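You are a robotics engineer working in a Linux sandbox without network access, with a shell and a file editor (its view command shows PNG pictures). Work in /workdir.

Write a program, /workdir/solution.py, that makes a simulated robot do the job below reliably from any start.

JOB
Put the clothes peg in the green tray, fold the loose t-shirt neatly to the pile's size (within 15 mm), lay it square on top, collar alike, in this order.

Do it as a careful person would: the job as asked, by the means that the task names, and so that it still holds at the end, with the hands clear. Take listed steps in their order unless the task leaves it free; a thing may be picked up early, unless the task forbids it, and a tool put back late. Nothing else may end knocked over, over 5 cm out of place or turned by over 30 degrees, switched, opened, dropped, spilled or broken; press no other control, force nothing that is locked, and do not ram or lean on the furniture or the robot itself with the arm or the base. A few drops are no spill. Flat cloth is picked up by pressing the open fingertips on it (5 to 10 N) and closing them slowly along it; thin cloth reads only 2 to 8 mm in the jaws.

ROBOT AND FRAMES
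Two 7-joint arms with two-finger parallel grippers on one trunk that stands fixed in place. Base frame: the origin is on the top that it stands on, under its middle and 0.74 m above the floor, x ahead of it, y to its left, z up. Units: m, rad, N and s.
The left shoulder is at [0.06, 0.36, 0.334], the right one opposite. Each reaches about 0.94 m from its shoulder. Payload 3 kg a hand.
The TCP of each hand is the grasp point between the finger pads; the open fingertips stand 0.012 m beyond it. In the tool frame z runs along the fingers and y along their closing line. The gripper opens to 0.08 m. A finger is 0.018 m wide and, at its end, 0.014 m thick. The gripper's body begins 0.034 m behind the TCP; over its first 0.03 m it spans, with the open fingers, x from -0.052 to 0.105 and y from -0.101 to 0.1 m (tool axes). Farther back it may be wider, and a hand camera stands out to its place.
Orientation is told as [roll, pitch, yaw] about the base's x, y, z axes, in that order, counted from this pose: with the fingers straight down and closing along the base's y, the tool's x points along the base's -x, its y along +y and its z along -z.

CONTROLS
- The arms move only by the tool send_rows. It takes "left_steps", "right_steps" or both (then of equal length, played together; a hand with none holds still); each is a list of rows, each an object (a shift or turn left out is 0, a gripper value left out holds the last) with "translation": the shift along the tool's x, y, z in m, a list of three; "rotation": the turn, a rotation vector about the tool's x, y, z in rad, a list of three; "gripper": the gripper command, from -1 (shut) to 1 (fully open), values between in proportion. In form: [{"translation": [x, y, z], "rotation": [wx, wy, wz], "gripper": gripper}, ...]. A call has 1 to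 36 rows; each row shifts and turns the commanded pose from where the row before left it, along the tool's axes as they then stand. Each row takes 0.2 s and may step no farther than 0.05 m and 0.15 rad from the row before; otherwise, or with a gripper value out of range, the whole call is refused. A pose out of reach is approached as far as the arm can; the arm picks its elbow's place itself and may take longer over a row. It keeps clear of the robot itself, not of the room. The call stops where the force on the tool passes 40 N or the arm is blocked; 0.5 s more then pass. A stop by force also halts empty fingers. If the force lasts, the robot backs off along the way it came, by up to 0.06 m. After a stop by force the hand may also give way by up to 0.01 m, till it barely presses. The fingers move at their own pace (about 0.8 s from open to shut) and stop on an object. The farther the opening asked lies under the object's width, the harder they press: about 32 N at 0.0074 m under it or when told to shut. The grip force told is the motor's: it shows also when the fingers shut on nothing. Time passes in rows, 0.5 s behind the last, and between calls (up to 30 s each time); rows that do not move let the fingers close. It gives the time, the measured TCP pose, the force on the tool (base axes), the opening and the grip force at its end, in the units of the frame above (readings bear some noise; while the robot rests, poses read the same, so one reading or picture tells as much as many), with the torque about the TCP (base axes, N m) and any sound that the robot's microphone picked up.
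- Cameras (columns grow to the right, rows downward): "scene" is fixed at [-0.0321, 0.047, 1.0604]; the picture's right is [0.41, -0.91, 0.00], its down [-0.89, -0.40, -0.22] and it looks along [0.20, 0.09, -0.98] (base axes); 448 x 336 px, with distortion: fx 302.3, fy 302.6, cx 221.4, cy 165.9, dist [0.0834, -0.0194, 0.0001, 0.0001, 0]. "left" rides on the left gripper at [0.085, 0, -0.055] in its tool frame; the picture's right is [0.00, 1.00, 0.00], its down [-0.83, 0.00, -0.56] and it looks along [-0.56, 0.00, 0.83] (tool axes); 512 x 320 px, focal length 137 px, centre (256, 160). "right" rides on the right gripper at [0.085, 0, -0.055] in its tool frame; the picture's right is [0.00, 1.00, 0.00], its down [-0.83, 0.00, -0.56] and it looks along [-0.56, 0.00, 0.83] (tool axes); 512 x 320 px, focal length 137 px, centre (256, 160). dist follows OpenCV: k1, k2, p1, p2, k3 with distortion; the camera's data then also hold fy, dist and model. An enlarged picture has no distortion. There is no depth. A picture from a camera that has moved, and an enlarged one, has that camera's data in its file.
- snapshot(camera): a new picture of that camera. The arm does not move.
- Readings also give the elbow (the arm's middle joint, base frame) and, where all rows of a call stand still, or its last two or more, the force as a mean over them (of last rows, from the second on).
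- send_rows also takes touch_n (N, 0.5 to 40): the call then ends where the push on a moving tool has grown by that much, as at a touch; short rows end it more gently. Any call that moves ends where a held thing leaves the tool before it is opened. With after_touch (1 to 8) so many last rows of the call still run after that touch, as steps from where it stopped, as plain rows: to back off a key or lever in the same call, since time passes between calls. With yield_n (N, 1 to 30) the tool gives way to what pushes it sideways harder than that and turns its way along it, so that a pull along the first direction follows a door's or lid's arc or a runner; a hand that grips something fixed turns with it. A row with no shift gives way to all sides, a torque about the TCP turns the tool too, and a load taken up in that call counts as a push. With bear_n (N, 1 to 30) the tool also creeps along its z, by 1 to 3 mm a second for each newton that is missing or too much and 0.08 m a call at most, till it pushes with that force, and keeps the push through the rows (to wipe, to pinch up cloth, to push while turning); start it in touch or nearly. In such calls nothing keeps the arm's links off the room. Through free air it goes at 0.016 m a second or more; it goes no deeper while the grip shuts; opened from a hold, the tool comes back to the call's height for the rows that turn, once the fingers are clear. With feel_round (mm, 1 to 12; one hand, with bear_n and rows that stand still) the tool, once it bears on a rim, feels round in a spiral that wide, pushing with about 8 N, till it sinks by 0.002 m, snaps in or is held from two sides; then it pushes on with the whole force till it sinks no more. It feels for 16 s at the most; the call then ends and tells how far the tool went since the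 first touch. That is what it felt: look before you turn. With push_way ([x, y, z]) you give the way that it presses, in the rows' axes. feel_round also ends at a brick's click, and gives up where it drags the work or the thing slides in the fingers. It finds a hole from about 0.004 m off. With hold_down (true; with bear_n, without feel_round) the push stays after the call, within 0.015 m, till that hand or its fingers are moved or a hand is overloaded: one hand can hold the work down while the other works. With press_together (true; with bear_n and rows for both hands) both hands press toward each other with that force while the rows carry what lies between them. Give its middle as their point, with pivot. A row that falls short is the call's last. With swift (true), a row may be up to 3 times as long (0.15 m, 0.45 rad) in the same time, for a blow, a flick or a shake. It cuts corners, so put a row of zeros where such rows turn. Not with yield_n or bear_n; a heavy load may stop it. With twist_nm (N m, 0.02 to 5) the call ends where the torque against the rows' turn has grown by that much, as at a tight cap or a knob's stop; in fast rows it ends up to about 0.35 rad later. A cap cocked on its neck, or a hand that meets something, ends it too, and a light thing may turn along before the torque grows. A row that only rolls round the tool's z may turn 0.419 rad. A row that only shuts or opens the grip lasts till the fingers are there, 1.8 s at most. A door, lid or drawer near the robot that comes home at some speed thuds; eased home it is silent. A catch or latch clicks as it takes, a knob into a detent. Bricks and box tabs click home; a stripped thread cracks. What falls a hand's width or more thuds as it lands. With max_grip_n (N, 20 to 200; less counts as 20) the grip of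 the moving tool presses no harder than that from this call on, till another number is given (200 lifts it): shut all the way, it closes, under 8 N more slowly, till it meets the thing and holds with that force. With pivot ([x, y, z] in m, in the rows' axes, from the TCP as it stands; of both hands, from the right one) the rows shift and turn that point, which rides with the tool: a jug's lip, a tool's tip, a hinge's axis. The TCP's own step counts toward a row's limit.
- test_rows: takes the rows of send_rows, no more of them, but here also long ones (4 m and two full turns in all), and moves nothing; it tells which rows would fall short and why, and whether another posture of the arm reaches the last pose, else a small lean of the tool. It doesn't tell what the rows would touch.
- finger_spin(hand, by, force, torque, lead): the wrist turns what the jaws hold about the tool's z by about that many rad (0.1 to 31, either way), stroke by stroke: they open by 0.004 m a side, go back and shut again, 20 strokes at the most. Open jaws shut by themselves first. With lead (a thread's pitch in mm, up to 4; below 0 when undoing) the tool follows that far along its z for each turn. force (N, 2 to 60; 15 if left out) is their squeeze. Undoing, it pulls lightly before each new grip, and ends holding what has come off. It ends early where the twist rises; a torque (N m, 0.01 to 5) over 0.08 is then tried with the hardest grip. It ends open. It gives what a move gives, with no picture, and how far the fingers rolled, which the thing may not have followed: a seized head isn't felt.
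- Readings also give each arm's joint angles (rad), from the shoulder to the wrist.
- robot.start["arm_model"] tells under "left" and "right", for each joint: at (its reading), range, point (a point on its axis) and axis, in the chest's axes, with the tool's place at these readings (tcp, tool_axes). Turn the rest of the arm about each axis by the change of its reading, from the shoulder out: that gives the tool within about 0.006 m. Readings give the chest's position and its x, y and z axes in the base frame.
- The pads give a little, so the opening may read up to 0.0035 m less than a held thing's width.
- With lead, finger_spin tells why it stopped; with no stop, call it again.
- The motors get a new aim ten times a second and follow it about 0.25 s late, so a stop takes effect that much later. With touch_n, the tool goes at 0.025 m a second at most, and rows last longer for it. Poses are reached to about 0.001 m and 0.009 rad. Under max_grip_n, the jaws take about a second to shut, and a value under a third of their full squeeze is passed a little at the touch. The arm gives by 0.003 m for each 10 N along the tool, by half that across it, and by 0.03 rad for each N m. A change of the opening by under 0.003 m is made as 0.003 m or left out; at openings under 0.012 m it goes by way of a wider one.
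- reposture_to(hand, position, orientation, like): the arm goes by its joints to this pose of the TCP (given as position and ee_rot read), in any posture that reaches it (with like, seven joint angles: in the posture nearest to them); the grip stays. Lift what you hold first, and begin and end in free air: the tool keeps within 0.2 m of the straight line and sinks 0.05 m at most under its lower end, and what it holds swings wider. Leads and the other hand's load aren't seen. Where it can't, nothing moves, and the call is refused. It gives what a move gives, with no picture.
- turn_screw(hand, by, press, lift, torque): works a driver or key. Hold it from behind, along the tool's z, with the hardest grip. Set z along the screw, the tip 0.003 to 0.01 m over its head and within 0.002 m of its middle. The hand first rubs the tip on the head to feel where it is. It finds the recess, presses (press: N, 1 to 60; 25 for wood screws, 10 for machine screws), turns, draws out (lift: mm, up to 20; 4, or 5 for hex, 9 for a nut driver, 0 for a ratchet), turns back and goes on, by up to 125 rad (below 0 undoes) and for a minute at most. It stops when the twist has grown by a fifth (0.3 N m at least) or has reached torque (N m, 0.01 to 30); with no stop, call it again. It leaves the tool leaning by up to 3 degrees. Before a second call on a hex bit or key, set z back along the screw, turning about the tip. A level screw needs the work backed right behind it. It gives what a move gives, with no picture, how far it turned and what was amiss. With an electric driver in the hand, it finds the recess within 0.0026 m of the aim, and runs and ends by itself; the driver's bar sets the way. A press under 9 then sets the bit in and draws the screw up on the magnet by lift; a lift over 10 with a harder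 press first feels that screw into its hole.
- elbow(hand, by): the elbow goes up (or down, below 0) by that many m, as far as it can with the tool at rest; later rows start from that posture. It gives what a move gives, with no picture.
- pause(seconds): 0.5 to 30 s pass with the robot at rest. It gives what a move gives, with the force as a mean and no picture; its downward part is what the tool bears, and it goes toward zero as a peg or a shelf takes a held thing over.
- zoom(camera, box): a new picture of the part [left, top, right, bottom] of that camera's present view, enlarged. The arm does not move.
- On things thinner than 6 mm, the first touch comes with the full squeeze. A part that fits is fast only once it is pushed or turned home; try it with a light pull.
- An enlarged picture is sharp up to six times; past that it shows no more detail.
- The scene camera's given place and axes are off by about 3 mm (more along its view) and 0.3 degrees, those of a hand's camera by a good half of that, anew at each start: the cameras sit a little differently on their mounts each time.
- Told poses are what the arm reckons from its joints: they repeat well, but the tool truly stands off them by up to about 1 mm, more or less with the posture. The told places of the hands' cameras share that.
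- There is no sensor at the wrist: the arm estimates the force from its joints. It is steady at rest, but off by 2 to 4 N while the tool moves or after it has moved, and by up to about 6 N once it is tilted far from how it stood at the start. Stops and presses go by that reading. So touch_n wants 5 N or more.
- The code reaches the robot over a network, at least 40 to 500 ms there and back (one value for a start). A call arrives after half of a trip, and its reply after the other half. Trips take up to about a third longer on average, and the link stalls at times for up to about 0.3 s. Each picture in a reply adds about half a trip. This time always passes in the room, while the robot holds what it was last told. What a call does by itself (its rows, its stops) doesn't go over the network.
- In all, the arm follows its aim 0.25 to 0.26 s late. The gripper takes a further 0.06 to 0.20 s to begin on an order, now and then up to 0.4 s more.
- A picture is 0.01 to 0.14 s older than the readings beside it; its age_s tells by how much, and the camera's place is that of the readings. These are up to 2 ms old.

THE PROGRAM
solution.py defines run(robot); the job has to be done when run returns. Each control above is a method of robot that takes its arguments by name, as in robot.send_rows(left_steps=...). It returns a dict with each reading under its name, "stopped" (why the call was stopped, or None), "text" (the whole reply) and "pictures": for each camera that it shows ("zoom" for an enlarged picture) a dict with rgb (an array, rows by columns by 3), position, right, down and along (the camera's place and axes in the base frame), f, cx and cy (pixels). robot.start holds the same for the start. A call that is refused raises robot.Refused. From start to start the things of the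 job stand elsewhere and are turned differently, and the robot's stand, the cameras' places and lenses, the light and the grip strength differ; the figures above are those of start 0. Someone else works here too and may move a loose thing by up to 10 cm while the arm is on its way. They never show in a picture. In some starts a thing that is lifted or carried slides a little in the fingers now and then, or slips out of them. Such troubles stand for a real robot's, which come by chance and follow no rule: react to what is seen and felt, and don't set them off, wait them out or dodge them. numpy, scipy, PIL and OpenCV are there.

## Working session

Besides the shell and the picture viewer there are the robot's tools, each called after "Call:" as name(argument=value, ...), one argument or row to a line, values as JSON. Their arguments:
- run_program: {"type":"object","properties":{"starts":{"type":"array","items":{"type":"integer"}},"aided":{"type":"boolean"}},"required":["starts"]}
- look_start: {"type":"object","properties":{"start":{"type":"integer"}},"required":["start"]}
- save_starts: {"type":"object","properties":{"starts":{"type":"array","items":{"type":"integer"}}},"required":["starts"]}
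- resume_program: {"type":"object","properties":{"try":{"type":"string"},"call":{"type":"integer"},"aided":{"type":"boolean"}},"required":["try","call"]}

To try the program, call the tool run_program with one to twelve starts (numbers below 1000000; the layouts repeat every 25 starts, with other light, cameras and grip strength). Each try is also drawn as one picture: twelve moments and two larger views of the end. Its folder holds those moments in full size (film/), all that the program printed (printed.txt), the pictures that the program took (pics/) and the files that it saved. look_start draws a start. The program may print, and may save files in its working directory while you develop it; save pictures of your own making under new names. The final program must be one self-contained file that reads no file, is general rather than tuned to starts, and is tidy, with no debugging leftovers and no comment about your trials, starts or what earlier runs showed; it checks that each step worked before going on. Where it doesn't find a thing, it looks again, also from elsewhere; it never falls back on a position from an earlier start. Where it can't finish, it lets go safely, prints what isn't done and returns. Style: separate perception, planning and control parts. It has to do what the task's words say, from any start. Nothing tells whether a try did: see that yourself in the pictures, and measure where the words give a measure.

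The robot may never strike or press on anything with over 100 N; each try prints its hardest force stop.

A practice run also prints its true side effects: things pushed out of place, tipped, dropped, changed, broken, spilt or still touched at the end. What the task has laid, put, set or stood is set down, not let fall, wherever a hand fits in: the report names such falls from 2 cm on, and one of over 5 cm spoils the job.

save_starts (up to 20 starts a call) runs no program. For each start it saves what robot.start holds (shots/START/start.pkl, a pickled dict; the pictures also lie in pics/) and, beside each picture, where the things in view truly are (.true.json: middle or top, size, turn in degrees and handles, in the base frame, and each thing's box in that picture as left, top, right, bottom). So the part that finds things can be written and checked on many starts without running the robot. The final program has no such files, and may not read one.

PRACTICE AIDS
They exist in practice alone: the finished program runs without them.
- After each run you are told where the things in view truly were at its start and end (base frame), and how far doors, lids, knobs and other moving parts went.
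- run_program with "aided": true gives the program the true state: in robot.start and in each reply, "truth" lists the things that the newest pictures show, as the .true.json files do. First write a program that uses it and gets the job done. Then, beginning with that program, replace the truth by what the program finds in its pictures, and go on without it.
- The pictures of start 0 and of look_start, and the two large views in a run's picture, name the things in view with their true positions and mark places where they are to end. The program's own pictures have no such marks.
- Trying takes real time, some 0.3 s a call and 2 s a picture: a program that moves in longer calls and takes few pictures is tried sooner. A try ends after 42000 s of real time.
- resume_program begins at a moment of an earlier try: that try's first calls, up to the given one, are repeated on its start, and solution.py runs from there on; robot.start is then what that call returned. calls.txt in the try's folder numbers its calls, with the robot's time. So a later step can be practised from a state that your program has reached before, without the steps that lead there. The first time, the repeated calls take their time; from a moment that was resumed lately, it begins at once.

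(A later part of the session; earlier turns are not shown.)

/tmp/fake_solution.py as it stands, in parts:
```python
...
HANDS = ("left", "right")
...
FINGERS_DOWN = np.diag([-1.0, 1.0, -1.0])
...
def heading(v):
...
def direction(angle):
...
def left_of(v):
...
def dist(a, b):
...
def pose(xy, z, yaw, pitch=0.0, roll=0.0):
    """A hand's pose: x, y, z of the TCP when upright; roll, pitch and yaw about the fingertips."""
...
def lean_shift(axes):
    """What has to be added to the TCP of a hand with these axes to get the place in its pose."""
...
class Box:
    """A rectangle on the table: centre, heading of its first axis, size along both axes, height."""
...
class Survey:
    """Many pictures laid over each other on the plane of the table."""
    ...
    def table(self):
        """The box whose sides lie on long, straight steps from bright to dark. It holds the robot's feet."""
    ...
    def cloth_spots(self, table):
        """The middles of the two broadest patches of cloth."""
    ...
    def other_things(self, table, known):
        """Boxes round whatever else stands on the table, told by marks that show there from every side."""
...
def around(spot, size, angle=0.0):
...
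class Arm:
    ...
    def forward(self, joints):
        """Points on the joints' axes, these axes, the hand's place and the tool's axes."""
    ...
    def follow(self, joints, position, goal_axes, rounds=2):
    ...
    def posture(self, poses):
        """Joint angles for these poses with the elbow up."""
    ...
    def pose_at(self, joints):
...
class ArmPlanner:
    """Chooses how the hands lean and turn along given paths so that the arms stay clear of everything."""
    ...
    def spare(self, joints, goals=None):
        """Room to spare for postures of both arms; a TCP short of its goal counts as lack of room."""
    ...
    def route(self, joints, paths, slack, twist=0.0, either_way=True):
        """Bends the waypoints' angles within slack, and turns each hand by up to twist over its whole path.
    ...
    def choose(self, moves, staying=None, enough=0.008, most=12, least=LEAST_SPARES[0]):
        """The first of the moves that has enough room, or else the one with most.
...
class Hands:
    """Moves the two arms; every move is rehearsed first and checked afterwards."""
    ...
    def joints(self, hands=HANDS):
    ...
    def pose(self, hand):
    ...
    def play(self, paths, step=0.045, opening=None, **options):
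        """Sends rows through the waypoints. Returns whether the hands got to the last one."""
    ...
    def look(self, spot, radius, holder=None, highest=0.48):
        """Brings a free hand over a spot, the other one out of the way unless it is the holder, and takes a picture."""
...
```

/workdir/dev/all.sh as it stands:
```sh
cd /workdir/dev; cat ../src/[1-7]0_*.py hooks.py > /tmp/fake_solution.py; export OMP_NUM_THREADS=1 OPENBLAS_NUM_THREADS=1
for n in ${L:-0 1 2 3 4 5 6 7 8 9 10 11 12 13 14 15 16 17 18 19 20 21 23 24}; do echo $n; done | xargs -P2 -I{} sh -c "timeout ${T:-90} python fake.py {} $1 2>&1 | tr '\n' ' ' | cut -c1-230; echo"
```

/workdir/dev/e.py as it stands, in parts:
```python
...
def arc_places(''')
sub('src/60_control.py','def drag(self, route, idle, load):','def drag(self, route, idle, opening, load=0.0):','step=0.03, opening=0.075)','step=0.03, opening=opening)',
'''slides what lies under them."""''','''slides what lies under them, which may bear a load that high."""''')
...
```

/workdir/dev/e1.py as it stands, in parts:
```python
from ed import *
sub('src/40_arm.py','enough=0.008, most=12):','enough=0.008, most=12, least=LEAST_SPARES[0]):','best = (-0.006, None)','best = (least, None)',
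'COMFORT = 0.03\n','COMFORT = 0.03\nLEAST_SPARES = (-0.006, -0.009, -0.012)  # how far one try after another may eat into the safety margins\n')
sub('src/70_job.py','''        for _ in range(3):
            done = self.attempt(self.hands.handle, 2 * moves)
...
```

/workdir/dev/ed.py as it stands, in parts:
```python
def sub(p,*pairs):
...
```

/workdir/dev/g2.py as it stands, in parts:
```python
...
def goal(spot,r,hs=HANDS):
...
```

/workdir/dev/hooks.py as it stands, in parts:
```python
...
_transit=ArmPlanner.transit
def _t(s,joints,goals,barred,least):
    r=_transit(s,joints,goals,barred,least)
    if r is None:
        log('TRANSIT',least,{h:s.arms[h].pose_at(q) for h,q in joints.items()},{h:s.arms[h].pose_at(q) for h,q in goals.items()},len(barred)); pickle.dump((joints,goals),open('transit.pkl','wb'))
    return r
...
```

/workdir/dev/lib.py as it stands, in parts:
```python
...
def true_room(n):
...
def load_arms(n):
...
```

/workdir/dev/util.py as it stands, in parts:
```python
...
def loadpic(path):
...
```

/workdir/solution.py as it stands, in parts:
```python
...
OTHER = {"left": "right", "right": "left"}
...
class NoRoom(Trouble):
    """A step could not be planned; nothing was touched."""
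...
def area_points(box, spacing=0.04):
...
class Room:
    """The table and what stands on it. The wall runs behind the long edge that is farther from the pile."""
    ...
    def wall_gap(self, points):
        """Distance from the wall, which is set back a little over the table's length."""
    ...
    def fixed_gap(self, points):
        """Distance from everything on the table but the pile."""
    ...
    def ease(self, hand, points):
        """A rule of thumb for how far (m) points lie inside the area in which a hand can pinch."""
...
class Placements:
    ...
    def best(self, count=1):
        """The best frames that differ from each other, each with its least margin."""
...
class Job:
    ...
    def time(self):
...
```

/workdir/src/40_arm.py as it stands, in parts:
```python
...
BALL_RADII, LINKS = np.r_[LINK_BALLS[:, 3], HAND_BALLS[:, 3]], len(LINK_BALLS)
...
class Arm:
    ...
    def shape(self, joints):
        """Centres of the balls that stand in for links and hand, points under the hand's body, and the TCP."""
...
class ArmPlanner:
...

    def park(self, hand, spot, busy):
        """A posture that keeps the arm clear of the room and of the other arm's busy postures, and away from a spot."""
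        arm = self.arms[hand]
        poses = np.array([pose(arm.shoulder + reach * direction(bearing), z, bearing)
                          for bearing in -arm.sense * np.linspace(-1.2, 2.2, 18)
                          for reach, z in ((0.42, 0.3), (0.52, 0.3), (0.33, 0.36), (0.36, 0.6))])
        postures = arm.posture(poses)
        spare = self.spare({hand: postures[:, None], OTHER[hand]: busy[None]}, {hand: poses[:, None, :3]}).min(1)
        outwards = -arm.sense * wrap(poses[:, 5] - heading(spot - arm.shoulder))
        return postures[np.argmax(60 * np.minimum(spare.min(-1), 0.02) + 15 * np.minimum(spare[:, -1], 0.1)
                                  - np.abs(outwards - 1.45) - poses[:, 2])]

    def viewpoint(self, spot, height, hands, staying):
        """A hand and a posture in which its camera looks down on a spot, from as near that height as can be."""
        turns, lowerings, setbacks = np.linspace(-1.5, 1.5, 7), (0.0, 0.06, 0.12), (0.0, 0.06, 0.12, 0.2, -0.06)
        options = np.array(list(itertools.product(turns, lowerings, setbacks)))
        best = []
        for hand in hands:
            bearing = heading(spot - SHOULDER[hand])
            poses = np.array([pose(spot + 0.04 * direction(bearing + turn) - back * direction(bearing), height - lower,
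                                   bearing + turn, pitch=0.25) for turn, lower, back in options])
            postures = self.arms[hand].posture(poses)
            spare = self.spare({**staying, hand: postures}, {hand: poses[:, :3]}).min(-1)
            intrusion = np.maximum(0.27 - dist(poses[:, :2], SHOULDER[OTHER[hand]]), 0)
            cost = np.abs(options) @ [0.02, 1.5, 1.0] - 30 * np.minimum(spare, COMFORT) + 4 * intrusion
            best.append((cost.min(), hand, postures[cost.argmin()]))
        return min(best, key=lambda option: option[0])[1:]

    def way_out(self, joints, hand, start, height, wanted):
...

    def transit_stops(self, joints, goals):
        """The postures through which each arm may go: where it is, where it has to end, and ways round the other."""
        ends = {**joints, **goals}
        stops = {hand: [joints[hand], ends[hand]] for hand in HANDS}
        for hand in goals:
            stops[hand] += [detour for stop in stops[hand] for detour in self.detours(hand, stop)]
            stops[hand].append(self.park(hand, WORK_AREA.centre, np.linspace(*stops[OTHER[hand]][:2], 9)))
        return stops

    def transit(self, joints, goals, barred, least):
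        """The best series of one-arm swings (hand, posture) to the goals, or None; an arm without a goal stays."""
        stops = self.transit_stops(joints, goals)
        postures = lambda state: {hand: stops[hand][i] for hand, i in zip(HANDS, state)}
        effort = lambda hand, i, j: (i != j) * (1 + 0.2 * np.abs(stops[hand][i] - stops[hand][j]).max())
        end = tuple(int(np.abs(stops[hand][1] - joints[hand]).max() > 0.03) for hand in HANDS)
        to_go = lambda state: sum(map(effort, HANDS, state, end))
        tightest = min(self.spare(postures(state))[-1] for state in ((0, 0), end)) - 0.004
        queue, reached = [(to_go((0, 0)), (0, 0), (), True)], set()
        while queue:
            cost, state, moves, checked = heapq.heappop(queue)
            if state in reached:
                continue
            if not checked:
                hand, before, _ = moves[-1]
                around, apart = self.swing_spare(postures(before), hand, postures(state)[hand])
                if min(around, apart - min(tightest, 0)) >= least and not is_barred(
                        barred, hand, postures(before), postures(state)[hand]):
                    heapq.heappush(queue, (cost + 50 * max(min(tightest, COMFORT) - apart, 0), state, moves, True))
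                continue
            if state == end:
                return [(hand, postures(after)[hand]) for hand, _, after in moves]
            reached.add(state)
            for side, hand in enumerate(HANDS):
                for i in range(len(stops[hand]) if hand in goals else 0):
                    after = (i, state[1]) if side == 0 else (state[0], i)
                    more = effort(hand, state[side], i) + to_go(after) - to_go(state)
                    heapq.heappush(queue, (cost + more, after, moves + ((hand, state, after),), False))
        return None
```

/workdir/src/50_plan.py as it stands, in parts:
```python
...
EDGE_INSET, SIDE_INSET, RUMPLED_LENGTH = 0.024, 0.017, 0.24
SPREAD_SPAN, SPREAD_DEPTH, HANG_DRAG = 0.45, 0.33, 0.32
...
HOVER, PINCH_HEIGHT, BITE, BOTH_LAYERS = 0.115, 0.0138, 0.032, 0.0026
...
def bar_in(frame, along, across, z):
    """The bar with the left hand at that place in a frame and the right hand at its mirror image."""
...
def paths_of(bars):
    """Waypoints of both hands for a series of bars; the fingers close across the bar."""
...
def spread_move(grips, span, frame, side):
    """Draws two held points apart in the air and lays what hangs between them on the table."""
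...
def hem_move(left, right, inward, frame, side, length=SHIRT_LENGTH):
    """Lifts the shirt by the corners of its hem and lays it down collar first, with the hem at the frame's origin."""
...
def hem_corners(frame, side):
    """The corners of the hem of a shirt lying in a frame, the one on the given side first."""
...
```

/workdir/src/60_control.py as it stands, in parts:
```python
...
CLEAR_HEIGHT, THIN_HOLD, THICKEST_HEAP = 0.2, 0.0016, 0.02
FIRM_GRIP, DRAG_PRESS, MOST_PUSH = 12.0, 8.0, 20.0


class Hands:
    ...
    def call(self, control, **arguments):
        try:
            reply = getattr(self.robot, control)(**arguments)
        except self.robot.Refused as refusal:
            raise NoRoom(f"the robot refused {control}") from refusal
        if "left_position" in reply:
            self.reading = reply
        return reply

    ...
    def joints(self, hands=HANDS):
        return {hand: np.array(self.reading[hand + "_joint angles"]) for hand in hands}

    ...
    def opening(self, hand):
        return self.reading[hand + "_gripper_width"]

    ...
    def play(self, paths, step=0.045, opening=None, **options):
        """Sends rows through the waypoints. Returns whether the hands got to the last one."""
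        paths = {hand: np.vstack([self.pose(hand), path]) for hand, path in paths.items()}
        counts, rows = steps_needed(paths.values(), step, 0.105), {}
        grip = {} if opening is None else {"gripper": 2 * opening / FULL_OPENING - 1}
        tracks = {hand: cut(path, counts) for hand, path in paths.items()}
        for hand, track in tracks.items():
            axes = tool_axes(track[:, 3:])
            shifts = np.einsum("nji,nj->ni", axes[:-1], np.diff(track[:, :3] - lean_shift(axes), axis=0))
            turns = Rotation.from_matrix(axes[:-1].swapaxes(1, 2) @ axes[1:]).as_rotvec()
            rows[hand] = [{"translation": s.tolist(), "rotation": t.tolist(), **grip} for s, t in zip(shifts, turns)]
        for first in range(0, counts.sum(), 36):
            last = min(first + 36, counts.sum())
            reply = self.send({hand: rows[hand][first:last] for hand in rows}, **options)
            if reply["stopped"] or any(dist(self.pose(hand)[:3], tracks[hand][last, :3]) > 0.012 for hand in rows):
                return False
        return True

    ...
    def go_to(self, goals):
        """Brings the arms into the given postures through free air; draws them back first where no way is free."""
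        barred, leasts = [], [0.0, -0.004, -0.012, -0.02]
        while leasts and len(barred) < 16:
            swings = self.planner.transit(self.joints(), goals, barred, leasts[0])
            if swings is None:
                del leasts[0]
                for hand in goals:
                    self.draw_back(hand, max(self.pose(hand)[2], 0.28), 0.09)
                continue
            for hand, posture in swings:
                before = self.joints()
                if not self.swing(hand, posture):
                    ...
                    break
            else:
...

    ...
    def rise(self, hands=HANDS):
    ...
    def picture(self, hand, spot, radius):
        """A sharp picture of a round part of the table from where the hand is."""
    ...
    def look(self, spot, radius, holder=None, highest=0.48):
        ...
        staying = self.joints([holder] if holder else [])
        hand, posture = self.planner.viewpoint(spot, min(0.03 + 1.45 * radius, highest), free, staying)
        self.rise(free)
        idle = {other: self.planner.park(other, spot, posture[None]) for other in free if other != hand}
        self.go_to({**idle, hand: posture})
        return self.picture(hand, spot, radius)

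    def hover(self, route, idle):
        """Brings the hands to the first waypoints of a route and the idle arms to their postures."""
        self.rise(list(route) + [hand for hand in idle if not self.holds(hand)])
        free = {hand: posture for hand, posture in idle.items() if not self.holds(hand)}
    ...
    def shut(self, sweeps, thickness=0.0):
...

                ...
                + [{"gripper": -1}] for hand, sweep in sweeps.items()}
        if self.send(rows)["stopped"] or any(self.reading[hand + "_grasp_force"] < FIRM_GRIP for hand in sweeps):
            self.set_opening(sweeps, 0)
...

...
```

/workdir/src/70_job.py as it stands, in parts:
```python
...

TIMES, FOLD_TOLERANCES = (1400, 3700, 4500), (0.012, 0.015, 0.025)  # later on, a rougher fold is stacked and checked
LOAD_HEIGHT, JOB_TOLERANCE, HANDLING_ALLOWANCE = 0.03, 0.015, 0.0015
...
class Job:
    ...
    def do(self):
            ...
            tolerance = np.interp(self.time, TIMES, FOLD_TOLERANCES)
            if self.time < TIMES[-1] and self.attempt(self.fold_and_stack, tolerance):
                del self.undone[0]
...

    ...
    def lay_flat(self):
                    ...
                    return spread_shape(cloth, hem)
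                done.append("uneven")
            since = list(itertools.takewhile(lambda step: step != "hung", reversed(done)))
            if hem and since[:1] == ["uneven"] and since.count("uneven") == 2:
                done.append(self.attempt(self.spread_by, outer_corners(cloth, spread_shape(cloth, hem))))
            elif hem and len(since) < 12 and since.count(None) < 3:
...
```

```bash
cd /workdir/dev; export OMP_NUM_THREADS=1; cat > kin.py <<'E'
from lib import *
names=['wall','foot','pole','obase','base','low','under','limit','rim','pile','tray','sign','sign','reach','arms']
class K:
    class Refused(Exception): pass
    def __init__(s,arms,q): s.arms,s.q,s.n=arms,dict(q),0; s.start=s.rep()
    def tcp(s,h): p,A=s.arms[h].forward(s.q[h])[2:]; return p-lean_shift(A),A
    def rep(s):
        r=dict(text='',stopped=None,time_s=0); s.n+=1
        for h in HANDS:
            p,A=s.tcp(h); r[h+'_position']=p; r[h+'_ee_rot']=Rotation.from_matrix(A@FINGERS_DOWN).as_euler('xyz'); r[h+'_joint angles']=s.q[h]; r[h+'_gripper_width']=0.03; r[h+'_grasp_force']=0
        return r
    def send_rows(s,**k):
        for h in HANDS:
            for row in k.get(h+'_steps',[]):
                p0,A=s.tcp(h); B=A@Rotation.from_rotvec(row.get('rotation',[0,0,0])).as_matrix(); s.q[h]=s.arms[h].follow(s.q[h],p0+A@np.array(row.get('translation',[0,0,0]))+lean_shift(B),B)
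        return s.rep()
    def reposture_to(s,hand,position,orientation,like): s.q[hand]=np.array(like); return s.rep()
Hands.picture=lambda *a:None
def explain(P,a,b):
    for h in b:
        print('  ',h,a[h],P.arms[h].pose_at(a[h]),'->',b[h],P.arms[h].pose_at(b[h]))
        tr=np.linspace(a[h],b[h],21); tcp=P.arms[h].forward(tr)[2]; sp=P.spare({**a,h:tr},{h:tcp}); print('   ',[(names[i],float(round(sp[:,i].min(),3)),float(round(sp[0,i],3))) for i in np.argsort(sp.min(0))[:2]],'z',tcp[:,2].min().round(2))
E
cat > g3.py <<'E'
from kin import *
room=true_room(543); arms=load_arms(543); P=ArmPlanner(arms,room); rnd=np.random.default_rng(1); bad=[]
real=Hands.go_to
def go(s,goals): s.last=goals; return real(s,goals)
Hands.go_to=go
for i in range(24):
    a,b=np.array([0.151,0.012])+rnd.normal(size=2)*0.01,np.array([0.43,-0.138])+rnd.normal(size=2)*0.01
    frame=Box((a+b)/2,heading(left_of(b-a)),(0,0))
    side=[s for s in (1,-1) if dist(hem_corners(frame,s)[0],a)<0.1][0]
    mv=hem_move(*hem_corners(frame,side*(1-2*(i%2))),direction(frame.angle),frame,side,RUMPLED_LENGTH) if i%4<2 else spread_move({hand: path[0] for hand, path in paths_of([bar_in(frame, 0.2, side * 0.2, PINCH_HEIGHT)]).items()},SPREAD_SPAN,frame,side)
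    try: mv,route,_=P.choose([mv],least=-0.02)
    except NoRoom: print(i,'noroom'); continue
    H=Hands(K(arms,{h:arms[h].posture(route[h][0]) for h in HANDS}),P)
    for h in HANDS: route[h][:,5]+=2*math.pi*round((H.pose(h)[5]-route[h][0,5])/2/math.pi)
    H.play(route); q0=H.joints(); n=H.robot.n
    try: H.look(np.array([0.36,0.1]),0.31); print(i,'ok',H.robot.n-n,q0['left'],q0['right'])
    except NoRoom: print(i,'FAIL'); explain(P,H.joints(),H.last); bad.append(q0)
pickle.dump(bad,open('/tmp/bad543.pkl','wb'))
E
time python g3.py
```

```text
0 ok 4 [ 1.094 -0.106  0.209  2.827  0.133  0.374 -2.834] [ 0.621 -0.049 -0.085  2.771  0.053  0.343 -1.755]
1 ok 4 [-0.338 -0.376  1.656  2.562  0.559  0.95   0.085] [ 1.1   -0.012 -0.403  2.742  1.417  0.142 -2.737]
2 ok 4 [ 0.114 -0.164 -0.148  2.841 -0.022  1.154 -0.515] [ 0.762  0.965 -0.112  1.099  0.181  1.009 -2.258]
3 ok 4 [ 0.351 -0.135 -0.378  2.831 -0.046  1.223 -0.39 ] [0.419 0.912 0.341 1.298 0.143 0.804 0.603]
4 ok 4 [1.204 0.022 0.042 2.593 0.298 0.813 0.509] [ 0.454 -0.006  0.052  2.664  0.458  0.576 -2.362]
5 ok 4 [-0.406  0.231  1.466  2.671  0.627  0.704  0.904] [ 1.244  0.17  -0.754  2.448  0.474  0.889 -3.08 ]
6 noroom
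7 ok 4 [ 0.368 -0.223 -0.371  2.867 -0.09   1.078  0.038] [0.524 0.919 0.179 1.222 0.1   0.858 1.647]
8 ok 4 [ 1.149 -0.072  0.106  2.726  0.234  0.652 -2.581] [ 0.494 -0.004  0.081  2.683  0.067  0.457 -1.822]
9 noroom
10 ok 4 [ 0.601 -0.265 -0.413  2.921 -0.317  1.139 -0.258] [ 0.749  1.16  -0.152  0.703  0.207  1.413 -2.208]
11 ok 4 [ 0.135 -0.21  -0.195  2.872  0.021  1.1   -0.228] [ 0.644  0.907  0.096  1.212 -0.199  0.922 -1.797]
12 ok 4 [ 0.619 -0.095  0.703  2.742 -0.037  0.558  0.75 ] [ 0.957  0.009 -0.394  2.636 -0.14   0.597 -2.342]
13 ok 4 [ 0.725  0.006  0.604  2.62  -0.19   0.718  1.174] [ 2.044 -0.727 -1.669  2.547 -0.826  0.872 -1.535]
14 ok 4 [ 0.502 -0.217 -0.263  2.889 -0.419  1.1   -0.308] [ 0.759  0.841 -0.116  1.363  0.194  0.745 -1.861]
15 ok 4 [ 0.503 -0.142 -0.371  2.806 -0.224  1.156 -0.078] [ 0.698  0.913 -0.059  1.182  0.129  0.997 -1.949]
16 ok 4 [ 0.702 -0.107  0.638  2.799  0.613  0.404 -0.107] [ 0.972  0.02  -0.459  2.638  0.56   0.566 -2.509]
17 ok 4 [ 0.06  -0.006  1.078  2.675  0.904  0.776  0.17 ] [ 1.037  0.094 -0.466  2.503  0.045  0.811 -2.06 ]
18 ok 4 [ 0.313 -0.132 -0.307  2.826 -0.104  1.214 -0.398] [ 0.935  1.032 -0.398  1.026  0.459  1.108 -2.344]
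19 ok 4 [ 0.401 -0.229 -0.197  2.911 -0.244  1.147 -0.452] [ 0.596  1.044  0.252  0.946 -0.314  1.218 -1.805]
20 ok 4 [ 1.376 -0.03  -0.006  2.67  -0.328  0.707  1.067] [ 1.241 -0.074 -0.7    2.749 -0.577  0.464  1.611]
21 noroom
22 ok 4 [ 0.383 -0.185 -0.346  2.847 -0.154  1.139 -0.322] [ 0.596  0.858  0.105  1.359  0.187  0.667 -2.132]
23 ok 4 [ 0.369 -0.157 -0.31   2.813 -0.073  1.125 -0.275] [ 0.67   0.885  0.043  1.253 -0.265  0.901  1.426]
real	0m35.771s
user	0m34.747s
sys	0m0.975s
```

```bash
cd /workdir/dev; export OMP_NUM_THREADS=1; ls ../runs/071_start543/pics/*.png | xargs -n1 basename | tr '\n' ' '; cat > g4.py <<'E'
from kin import *
fs=sorted(glob.glob('../runs/071_start543/pics/*.png'))
pics=[loadpic(f) for f in fs[:9]]; z=[loadpic(f) for f in fs if 'zoom' in f][:3]
S=Survey(pics); table=S.table(); room=true_room(543); spots=S.cloth_spots(table)
print(table.centre,table.angle,table.size,spots)
o=Survey(pics+z).other_things(table,[room.tray,room.pile,around(min(spots,key=lambda s:-dist(s,room.pile.centre)),0.22)])
print([(b.centre,b.size,b.height) for b in o])
E
python g4.py
sed -e 's/range(24)/range(0,200,1)/' -e 's/if i%4<2 else/if True else/' -e "s/print(i,'ok',H.robot.n-n,q0\['left'\],q0\['right'\])/print(i,'ok',H.robot.n-n,end='; ',flush=True)/" g3.py > g5.py; timeout 75 python -u g5.py
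```

```text
000_left.png 000_right.png 000_scene.png 003_left.png 006_left.png 008_left.png 011_right.png 013_right.png 016_right.png 020_left.png 021_zoom.png 025_left.png 026_zoom.png 029_left.png 031_zoom.png 035_left.png 036_zoom.png 040_left.png 041_zoom.png 048_left.png 049_zoom.png 058_left.png 060_zoom.png 063_left.png 064_zoom.png 074_left.png 075_zoom.png 079_left.png 080_zoom.png 091_left.png 092_zoom.png 111_left.png 112_zoom.png 122_left.png 123_zoom.png 141_left.png 142_zoom.png 152_left.png 153_zoom.png 172_left.png 173_zoom.png 193_left.png 194_zoom.png [0.283 0.296] 0.7827801695194568 [1.448 0.778] [array([0.61, 0.34]), array([0.375, 0.155])]
[(array([0.353, 0.757]), array([0.276, 0.191]), 0.15)]
0 ok 4; 1 ok 4; 2 ok 4; 3 ok 4; 4 ok 4; 5 ok 4; 6 ok 4; 7 ok 4; 8 ok 4; 9 noroom
10 ok 4; 11 ok 4; 12 ok 4; 13 ok 4; 14 ok 4; 15 ok 4; 16 ok 4; 17 ok 4; 18 ok 4; 19 ok 4; 20 ok 4; 21 ok 4; 22 ok 4; 23 ok 4; 24 ok 4; 25 ok 4; 26 ok 4; 27 ok 4; 28 ok 4; 29 ok 4; 30 ok 4; 31 ok 4; 32 ok 4; 33 ok 4; 34 ok 4; 35 ok 4; 36 ok 4; 37 ok 4; 38 ok 4; 39 ok 4; 40 ok 4; 41 ok 4; 42 ok 4; 43 ok 4; 44 ok 4; 45 ok 2; 46 ok 4; 47 ok 4; 48 ok 4; 49 ok 4; 50 ok 4; 51 ok 4; 52 ok 4; 53 ok 4; 54 ok 4; 55 ok 4; 56 ok 4; 57 ok 4; 
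```

```bash
cd /workdir/dev; export OMP_NUM_THREADS=1; cat ed.py; cat > e72.py <<'E'
from ed import sub
sub('src/40_arm.py','''        """A posture that keeps the arm clear of the room and of the other arm's busy postures, and away from a spot."""
        arm = self.arms[hand]
        poses = np.array([pose(arm.shoulder + reach * direction(bearing), z, bearing)
                          for bearing in -arm.sense * np.linspace(-1.2, 2.2, 18)
                          for reach, z in ((0.42, 0.3), (0.52, 0.3), (0.33, 0.36), (0.36, 0.6))])
        postures = arm.posture(poses)
        spare = self.spare({hand: postures[:, None], OTHER[hand]: busy[None]}, {hand: poses[:, None, :3]}).min(1)
''','''        """A posture that keeps the arm clear of the room and of the other arm's busy postures, and away from a spot."""
        arm, poses = self.arms[hand], self.parking_poses(hand)
        postures = arm.posture(poses)
        spare = self.spare({hand: postures[:, None], OTHER[hand]: busy[None]}, {hand: poses[:, None, :3]}).min(1)
''','''    def park(self, hand, spot, busy):
''','''    def parking_poses(self, hand):
        """Poses round an arm's shoulder, as far outwards as it can swing before it meets the wall."""
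        arm = self.arms[hand]
        poses = np.array([[pose(arm.shoulder + reach * direction(bearing), z, bearing)
                           for reach, z in ((0.42, 0.3), (0.52, 0.3), (0.33, 0.36), (0.36, 0.6))]
                          for bearing in -arm.sense * np.linspace(-1.2, 2.2, 18)])
        gaps = self.room.wall_gap(arm.shape(arm.posture(poses))[0][..., :2]) - BALL_RADII
        blocked = gaps.min(-1).max(-1) < 0
        behind = np.maximum.accumulate(blocked & np.maximum.accumulate(~blocked))
        return poses[~behind].reshape(-1, 6)

    def park(self, hand, spot, busy):
''','''    def viewpoint(self, spot, height, hands, staying):
        """A hand and a posture in which its camera looks down on a spot, from as near that height as can be."""
''','''    def viewpoints(self, spot, height, hands, staying):
        """Hands and postures in which their cameras look down on a spot from about that height, the best first."""
''','''            best.append((cost.min(), hand, postures[cost.argmin()]))
        return min(best, key=lambda option: option[0])[1:]
''','''            for lower in lowerings:
                i = np.where(options[:, 1] == lower, cost, np.inf).argmin()
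                best.append((cost[i], spare[i], hand, postures[i]))
        best.sort(key=lambda option: option[0])
        return [(hand, posture) for _, spare, hand, posture in best if spare >= min(best[0][1], 0)]
''','''    def transit_stops(self, joints, goals):
        """The postures through which each arm may go: where it is, where it has to end, and ways round the other."""
''','''    def stray_postures(self, hand, start, goal, count):
        """Free postures, drawn by chance, in which each joint has gone its own share of the way to a goal."""
        arm = self.arms[hand]
        postures = start + np.clip(self.random.uniform(-0.5, 1.5, (400, 7)), 0, 1) * (goal - start)
        postures += self.random.normal(size=(400, 7)) * self.random.uniform(0, 0.3, (400, 1))
        _, _, tcp, tool = arm.forward(postures)
        free = self.spare({hand: postures}).min(-1) > 0
        return list(postures[free & (tcp[:, 2] > 0.2) & (tool[:, 2, 2] < -0.5)][:count])

    def transit_stops(self, joints, goals, strays):
        """The postures through which each arm may go: where it is, where it has to end, and ways round the other."""
''','''[:2], 9)))
        return stops

    def transit(self, joints, goals, barred, least):
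''','''[:2], 9)))
            stops[hand] += self.stray_postures(hand, joints[hand], goals[hand], strays) if strays else []
        return stops

    def transit(self, joints, goals, barred, least, strays):
''','''self.transit_stops(joints, goals)''','''self.transit_stops(joints, goals, strays)''')
sub('src/60_control.py','''        barred, leasts = [], [0.0, -0.004, -0.012, -0.02]
        while leasts and len(barred) < 16:
            swings = self.planner.transit(self.joints(), goals, barred, leasts[0])
            if swings is None:
                del leasts[0]
''','''        barred, searches = [], list(TRANSIT_SEARCHES)
        while searches and len(barred) < 16:
            swings = self.planner.transit(self.joints(), goals, barred, *searches[0])
            if swings is None:
                del searches[0]
''','''MOST_PUSH = 12.0, 8.0, 20.0
''','''MOST_PUSH = 12.0, 8.0, 20.0
TRANSIT_SEARCHES = ((0.0, 0), (-0.004, 0), (-0.012, 0), (-0.012, 12), (-0.02, 20))  # least room, postures by chance
''','''        hand, posture = self.planner.viewpoint(spot, min(0.03 + 1.45 * radius, highest), free, staying)
        self.rise(free)
        idle = {other: self.planner.park(other, spot, posture[None]) for other in free if other != hand}
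        self.go_to({**idle, hand: posture})
        return self.picture(hand, spot, radius)
''','''        self.rise(free)
        for hand, posture in self.planner.viewpoints(spot, min(0.03 + 1.45 * radius, highest), free, staying):
            idle = {other: self.planner.park(other, spot, posture[None]) for other in free if other != hand}
            with contextlib.suppress(NoRoom):
                self.go_to({**idle, hand: posture})
                return self.picture(hand, spot, radius)
        raise NoRoom("the arms found no free way to take a look")
''')
E
python e72.py; grep -n "viewpoint\|transit" ../src/*.py hooks.py | cut -c1-150
cat > t11.py <<'E'


def run(robot):
    np.set_printoptions(precision=3,suppress=True,linewidth=200)
    names=['wall','foot','pole','obase','base','low','under','limit','rim','pile','tray','sign','sign','reach','arms']
    job=Job(robot); P=job.planner; H=job.hands
    P.room=Room(Box([0.283,0.296],0.7828,[1.448,0.778]),Box([0.594,0.336],2.0071,[0.229,0.189],0.042),Box([0.438,0.564],0.4712,[0.13,0.1],0.028),[Box([0.353,0.757],0.7828,[0.276,0.191],0.15)])
    print({h:q.tolist() for h,q in H.joints().items()})
    real=P.transit
    def transit(a,b,barred,*k):
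        r=real(a,b,barred,*k); print('transit',k,len(barred),None if r is None else len(r),job.time)
        for h in b:
            print('  ',h,a[h].tolist(),P.arms[h].pose_at(a[h]),'->',b[h],P.arms[h].pose_at(b[h]))
            tr=np.linspace(a[h],b[h],21); tcp=P.arms[h].forward(tr)[2]; sp=P.spare({**a,h:tr},{h:tcp}); print('   ',[(names[i],float(round(sp[:,i].min(),3)),float(round(sp[0,i],3))) for i in np.argsort(sp.min(0))[:2]],'z',tcp[:,2].min().round(2))
        return r
    P.transit=transit
    try: H.look(np.array([0.36,0.1]),0.31); print('looked',job.time)
    except Trouble as t: print('failed',t,job.time)
E
cd ..; cat src/[1-7]0_*.py dev/t11.py > solution.py; cd dev; cat > g6.py <<'E'
from kin import *
exec(open('t11.py').read())
arms=load_arms(543); k=K(arms,{'left':np.array([-0.338,-0.376,1.656,2.562,0.559,0.95,0.085]),'right':np.array([1.1,-0.012,-0.403,2.742,1.417,0.142,-2.737])})
k.start.update({'chest position':[0,0,0.334],'arm_model':pickle.load(open('/workdir/shots/18/start.pkl','rb'))['arm_model']}); run(k)
E
python g6.py
```

```text
def sub(p,*pairs):
    p='/workdir/'+p; s=open(p).read()
    for a,b in zip(pairs[::2],pairs[1::2]):
        assert s.count(a)==1,(p,a,s.count(a)); s=s.replace(a,b)
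    open(p,'w').write(s)
def between(p,a,b,new):
    p='/workdir/'+p; s=open(p).read(); assert s.count(a)==1,(a,s.count(a)); i=s.index(a); j=s.index(b,i+1) if b else len(s)
    open(p,'w').write(s[:i]+new+s[j:])
../src/40_arm.py:299:    def viewpoints(self, spot, height, hands, staying):
../src/40_arm.py:354:    def transit_stops(self, joints, goals, strays):
../src/40_arm.py:364:    def transit(self, joints, goals, barred, least, strays):
../src/40_arm.py:366:        stops = self.transit_stops(joints, goals, strays)
../src/60_control.py:100:            swings = self.planner.transit(self.joints(), goals, barred, *searches[0])
../src/60_control.py:137:        for hand, posture in self.planner.viewpoints(spot, min(0.03 + 1.45 * radius, highest), free, staying):
hooks.py:124:_transit=ArmPlanner.transit
hooks.py:126:    r=_transit(s,joints,goals,barred,least)
hooks.py:128:        log('TRANSIT',least,{h:s.arms[h].pose_at(q) for h,q in joints.items()},{h:s.arms[h].pose_at(q) for h,q in goals.items()},len(barr
hooks.py:130:ArmPlanner.transit=_t
{'left': [-0.338, -0.376, 1.656, 2.562, 0.559, 0.95, 0.085], 'right': [1.1, -0.012, -0.403, 2.742, 1.417, 0.142, -2.737]}
transit (0.0, 0) 0 2 0
   right [0.9213895721677671, -0.2571620704194277, -0.4343418263145267, 2.777507723258745, 0.5937755744248352, 0.4661982318766742, -2.57310983253829] [ 0.407 -0.14   0.2   -0.35  -0.225  2.585] -> [-0.4   -0.347  0.     2.528 -0.     0.961 -0.   ] [ 0.447 -0.524  0.3   -0.     0.    -0.4  ]
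    [('arms', 0.03, 0.03), ('limit', 0.041, 0.041)] z 0.2
   left [-0.0032176907934215494, -0.4286986889672315, 1.271485508733864, 2.533194795446315, 0.505828034669659, 1.1287220447877953, 0.10756305480379853] [ 0.161 -0.     0.2    0.082  0.294 -0.748] -> [ 0.714 -0.209 -0.     1.886  0.     1.714 -0.   ] [ 0.39   0.074  0.479  0.     0.25  -0.714]
    [('arms', 0.004, 0.03), ('pole', 0.034, 0.034)] z 0.2
looked 0
```

Call:
resume_program(
  try="071_start543",
  call=171,
)

```text
start 543: the program ran to its end; ended at 414 s after 9 calls; force stops 0; side effects: none; picture: runs/072_start543/film.png
truly, at the start (base frame, m): clothes peg middle [0.108, 0.188, 0.007], turned -19.0 degrees; green tray top [0.438, 0.564, 0.004], turned 117.0 degrees; orange t-shirt middle [0.375, 0.156, 0.022], its own corners (two of the hem, then the upper outer ends) [[0.427, 0.176, 0.003], [0.371, 0.15, 0.002], [0.347, 0.22, 0.001], [0.411, 0.038, 0.002]], the middle of its top edge [0.327, 0.124, 0.002], 21% lying open; green tray middle [0.438, 0.564, 0.014], turned 27.0 degrees; folded orange t-shirt middle [0.594, 0.336, 0.031], turned 25.0 degrees; folded orange t-shirt middle [0.595, 0.346, 0.01], turned 22.0 degrees; price sign middle [0.362, 0.727, 0.067], turned 45.0 degrees
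truly, at the end (base frame, m): clothes peg middle [0.427, 0.566, 0.011], turned 18.0 degrees; green tray top [0.438, 0.564, 0.004], turned 117.0 degrees; orange t-shirt middle [0.363, 0.101, 0.004], its own corners (two of the hem, then the upper outer ends) [[0.356, -0.175, 0.013], [0.125, 0.029, 0.013], [0.258, 0.331, 0.02], [0.62, 0.052, -0.004]], the middle of its top edge [0.476, 0.258, 0.002], 97% lying open
{'left': [0.159, 0.098, 1.086, 2.571, 0.255, 0.941, 0.578], 'right': [-1.382, 1.244, 1.48, 2.733, -1.203, 0.965, -1.382]}
transit (0.0, 0) 0 None 2.0
   right [-1.449, 1.267, 1.698, 2.735, -1.025, 1.08, -1.395] [ 0.361 -0.157  0.2   -0.194 -0.339  2.596] -> [-0.4   -0.348 -0.     2.528 -0.     0.961  0.   ] [ 0.447 -0.524  0.3   -0.     0.    -0.4  ]
    [('under', -0.038, 0.356), ('limit', 0.049, 0.049)] z 0.04
   left [0.168, -0.199, 1.068, 2.52, 0.471, 1.206, 0.422] [ 0.129  0.007  0.2    0.069  0.496 -0.47 ] -> [ 0.714 -0.209  0.     1.886 -0.     1.715 -0.   ] [ 0.39   0.074  0.479 -0.     0.25  -0.714]
    [('reach', 0.06, 0.06), ('pole', 0.072, 0.072)] z 0.2
transit (-0.004, 0) 0 None 4.100000000000023
   right [-1.466, 1.306, 1.93, 2.674, -0.834, 1.232, -1.388] [ 0.361 -0.157  0.279 -0.195 -0.341  2.597] -> [-0.4   -0.348 -0.     2.528 -0.     0.961  0.   ] [ 0.447 -0.524  0.3   -0.     0.    -0.4  ]
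    [('under', 0.003, 0.513), ('reach', 0.06, 0.06)] z 0.06
   left [0.246, -0.408, 0.922, 2.429, 0.527, 1.478, 0.377] [ 0.129  0.006  0.281  0.065  0.489 -0.471] -> [ 0.714 -0.209  0.     1.886 -0.     1.715 -0.   ] [ 0.39   0.074  0.479 -0.     0.25  -0.714]
    [('reach', 0.06, 0.06), ('pole', 0.079, 0.079)] z 0.28
transit (-0.012, 0) 0 None 4.100000000000023
   right [-1.466, 1.306, 1.93, 2.674, -0.834, 1.232, -1.388] [ 0.361 -0.157  0.279 -0.195 -0.341  2.597] -> [-0.4   -0.348 -0.     2.528 -0.     0.961  0.   ] [ 0.447 -0.524  0.3   -0.     0.    -0.4  ]
    [('under', 0.003, 0.513), ('reach', 0.06, 0.06)] z 0.06
   left [0.246, -0.408, 0.922, 2.429, 0.527, 1.478, 0.377] [ 0.129  0.006  0.281  0.065  0.489 -0.471] -> [ 0.714 -0.209  0.     1.886 -0.     1.715 -0.   ] [ 0.39   0.074  0.479 -0.     0.25  -0.714]
    [('reach', 0.06, 0.06), ('pole', 0.079, 0.079)] z 0.28
transit (-0.012, 12) 0 3 4.100000000000023
   right [-1.466, 1.306, 1.93, 2.674, -0.834, 1.232, -1.388] [ 0.361 -0.157  0.279 -0.195 -0.341  2.597] -> [-0.4   -0.348 -0.     2.528 -0.     0.961  0.   ] [ 0.447 -0.524  0.3   -0.     0.    -0.4  ]
    [('under', 0.003, 0.513), ('reach', 0.06, 0.06)] z 0.06
   left [0.246, -0.408, 0.922, 2.429, 0.527, 1.478, 0.377] [ 0.129  0.006  0.281  0.065  0.489 -0.471] -> [ 0.714 -0.209  0.     1.886 -0.     1.715 -0.   ] [ 0.39   0.074  0.479 -0.     0.25  -0.714]
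    [('reach', 0.06, 0.06), ('pole', 0.079, 0.079)] z 0.28
looked 12.399999999999977
```

```bash
cd /workdir/dev; export OMP_NUM_THREADS=1; cat ../src/[1-7]0_*.py > ../solution.py; sed -n 124,130p hooks.py | cut -c1-200; sed -i 's/def _t(s,joints,goals,barred,least/def _t(s,joints,goals,barred,least,strays/; s/r=_transit(s,joints,goals,barred,least)/r=_transit(s,joints,goals,barred,least,strays)/' hooks.py
cat > g7.py <<'E'
from kin import *
# the fallen elbow, many seeds
room=true_room(543); arms=load_arms(543); P=ArmPlanner(arms,room); out=[]
for i in range(8):
    H=Hands(K(arms,{'left': np.array([0.159, 0.098, 1.086, 2.571, 0.255, 0.941, 0.578]), 'right': np.array([-1.382, 1.244, 1.48, 2.733, -1.203, 0.965, -1.382])}),P); t=time.time()
    try: H.look(np.array([0.36,0.1]),0.31); out.append((H.robot.n,round(time.time()-t,1)))
    except NoRoom: out.append('FAIL')
print(out)
# chains of looks all over the table in every layout
rnd=np.random.default_rng(0)
for n in range(25):
    try: room=true_room(n)
    except Exception as e: print(n,'no truth'); continue
    arms=load_arms(n); P=ArmPlanner(arms,room)
    S=pickle.load(open(f'/workdir/shots/{n}/start.pkl','rb')); H=Hands(K(arms,{h:np.array(S[h+'_joint angles']) for h in HANDS}),P)
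    pts=area_points(Box(room.table.centre,room.table.angle,room.table.size-0.2),0.05); pts=pts[(np.max([room.ease(h,pts) for h in HANDS],0)>0)&(room.fixed_gap(pts)>0.08)]
    looks=[(pts[rnd.integers(len(pts))],rnd.choice([0.17,0.2,0.26,0.31])) for _ in range(14)]
    if n==23: looks=[(np.array([0.25,0.13]),0.2),(np.array([0.26,0.13]),0.26),(np.array([0.24,0.15]),0.2),(np.array([0.24,0.15]),0.26),(np.array([0.23,0.15]),0.26)]+looks
    t=time.time(); f=0
    for s,r in looks:
        try: H.look(s,r)
        except NoRoom: f+=1; print('   fail',s,r)
    print(n,'fails',f,'of',len(looks),round(time.time()-t,1),[len(P.parking_poses(h)) for h in HANDS],flush=True)
E
timeout 170 python g7.py
```

```text
_transit=ArmPlanner.transit
def _t(s,joints,goals,barred,least):
    r=_transit(s,joints,goals,barred,least)
    if r is None:
        log('TRANSIT',least,{h:s.arms[h].pose_at(q) for h,q in joints.items()},{h:s.arms[h].pose_at(q) for h,q in goals.items()},len(barred)); pickle.dump((joints,goals),open('transit.pkl','wb'))
    return r
ArmPlanner.transit=_t
[(8, 0.8), (8, 0.8), (8, 0.8), (8, 0.8), (8, 0.7), (8, 0.8), (8, 0.9), (8, 0.9)]
0 fails 0 of 14 0.7 [52, 72]
1 fails 0 of 14 0.7 [20, 72]
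2 fails 0 of 14 0.7 [52, 72]
3 fails 0 of 14 0.7 [52, 72]
4 fails 0 of 14 0.8 [20, 72]
5 fails 0 of 14 0.7 [72, 64]
6 fails 0 of 14 0.6 [52, 72]
7 fails 0 of 14 0.7 [52, 72]
8 fails 0 of 14 0.7 [52, 72]
9 fails 0 of 14 0.6 [52, 72]
10 fails 0 of 14 0.6 [52, 72]
11 fails 0 of 14 0.6 [52, 72]
12 fails 0 of 14 0.6 [52, 72]
13 fails 0 of 14 0.6 [52, 72]
14 fails 0 of 14 0.6 [52, 72]
15 fails 0 of 14 0.6 [20, 72]
16 fails 0 of 14 0.6 [52, 72]
17 fails 0 of 14 0.6 [52, 72]
18 fails 0 of 14 0.6 [52, 72]
19 fails 0 of 14 0.6 [52, 72]
20 fails 0 of 14 0.7 [52, 72]
21 fails 0 of 14 0.6 [20, 72]
22 fails 0 of 14 0.7 [52, 72]
23 fails 0 of 19 0.8 [20, 72]
24 fails 0 of 14 0.6 [20, 72]
```

```bash
cd /workdir/dev; export OMP_NUM_THREADS=1; grep -q TIME_LIMIT ../src/70_job.py || python - <<'E'
from ed import sub
sub('src/70_job.py','''TIMES, FOLD_TOLERANCES = (1400''','''TIME_LIMIT = 2200  # seconds after which the shirt is not laid out anew
TIMES, FOLD_TOLERANCES = (1400''','''self.time < TIMES[-1] and''','''self.time < TIME_LIMIT and''','''                done.append("uneven")
''','''                done.append("uneven")
            if self.time > TIME_LIMIT:
                break
''')
E
cd ..; cat src/[1-7]0_*.py > solution.py; awk 'length>120' solution.py | wc -l; python -m pyflakes solution.py 2>&1 | head; python -c "import solution"; rm -rf old/src_073; cp -r src old/src_073; diff <(cat old/src_071/[1-7]0_*.py) solution.py | grep -c '^[<>]'; cd dev; L="23 18" T=150 sh all.sh
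```

```text
0
python3.13: No module named pyflakes
67
```

```bash
cd /tmp/fake; for n in 23 18; do ls -t 999_start$n | head -3 | tr '\n' ' '; grep -c . 999_start$n/calllog.txt; grep -n "TRANSIT\|Setback\|Error" 999_start$n/*.txt | cut -c1-160 | head -5; tail -2 999_start$n/calllog.txt | cut -c1-160; done; cd /workdir; grep -n "TIME_LIMIT" -B1 -A1 solution.py; cd dev; L="6 7" T=120 sh all.sh
```

```text
calllog.txt log.txt looks.pkl 311
    route spare_for r.pole@2/8:-0.004 arms@2/8:-0.000
[104 2m] < rehearsed ((Box([0.215 0.175],305,[0. 0.]),1),(Box([0.24  0.175],300,[0. 0.]),-1),(Box([0.253 0.163],295,[0. 0.]),1))
calllog.txt log.txt looks.pkl 312
    route spare_for arms@2/8:-0.009 r.pole@2/8:-0.006
[110 2m] < rehearsed ((Box([ 0.253 -0.062],55,[0. 0.]),1))
1939-
1940:TIME_LIMIT = 2200  # seconds after which the shirt is not laid out anew
1941-TIMES, FOLD_TOLERANCES = (1400, 3700, 4500), (0.012, 0.015, 0.025)  # later on, a rougher fold is stacked and checked
--
1969-            tolerance = np.interp(self.time, TIMES, FOLD_TOLERANCES)
1970:            if self.time < TIME_LIMIT and self.attempt(self.fold_and_stack, tolerance):
1971-                del self.undone[0]
--
2284-                done.append("uneven")
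2285:            if self.time > TIME_LIMIT:
2286-                break
6 calls 257 cpu 50 pile off 0.021 5 tray 0.025 shirt [-0.001  0.   ] [0.231 0.18 ] peg True 

7 calls 260 cpu 87 pile off 0.006 8 tray 0.064 shirt [-0.002 -0.001] [0.232 0.18 ] peg True 
```

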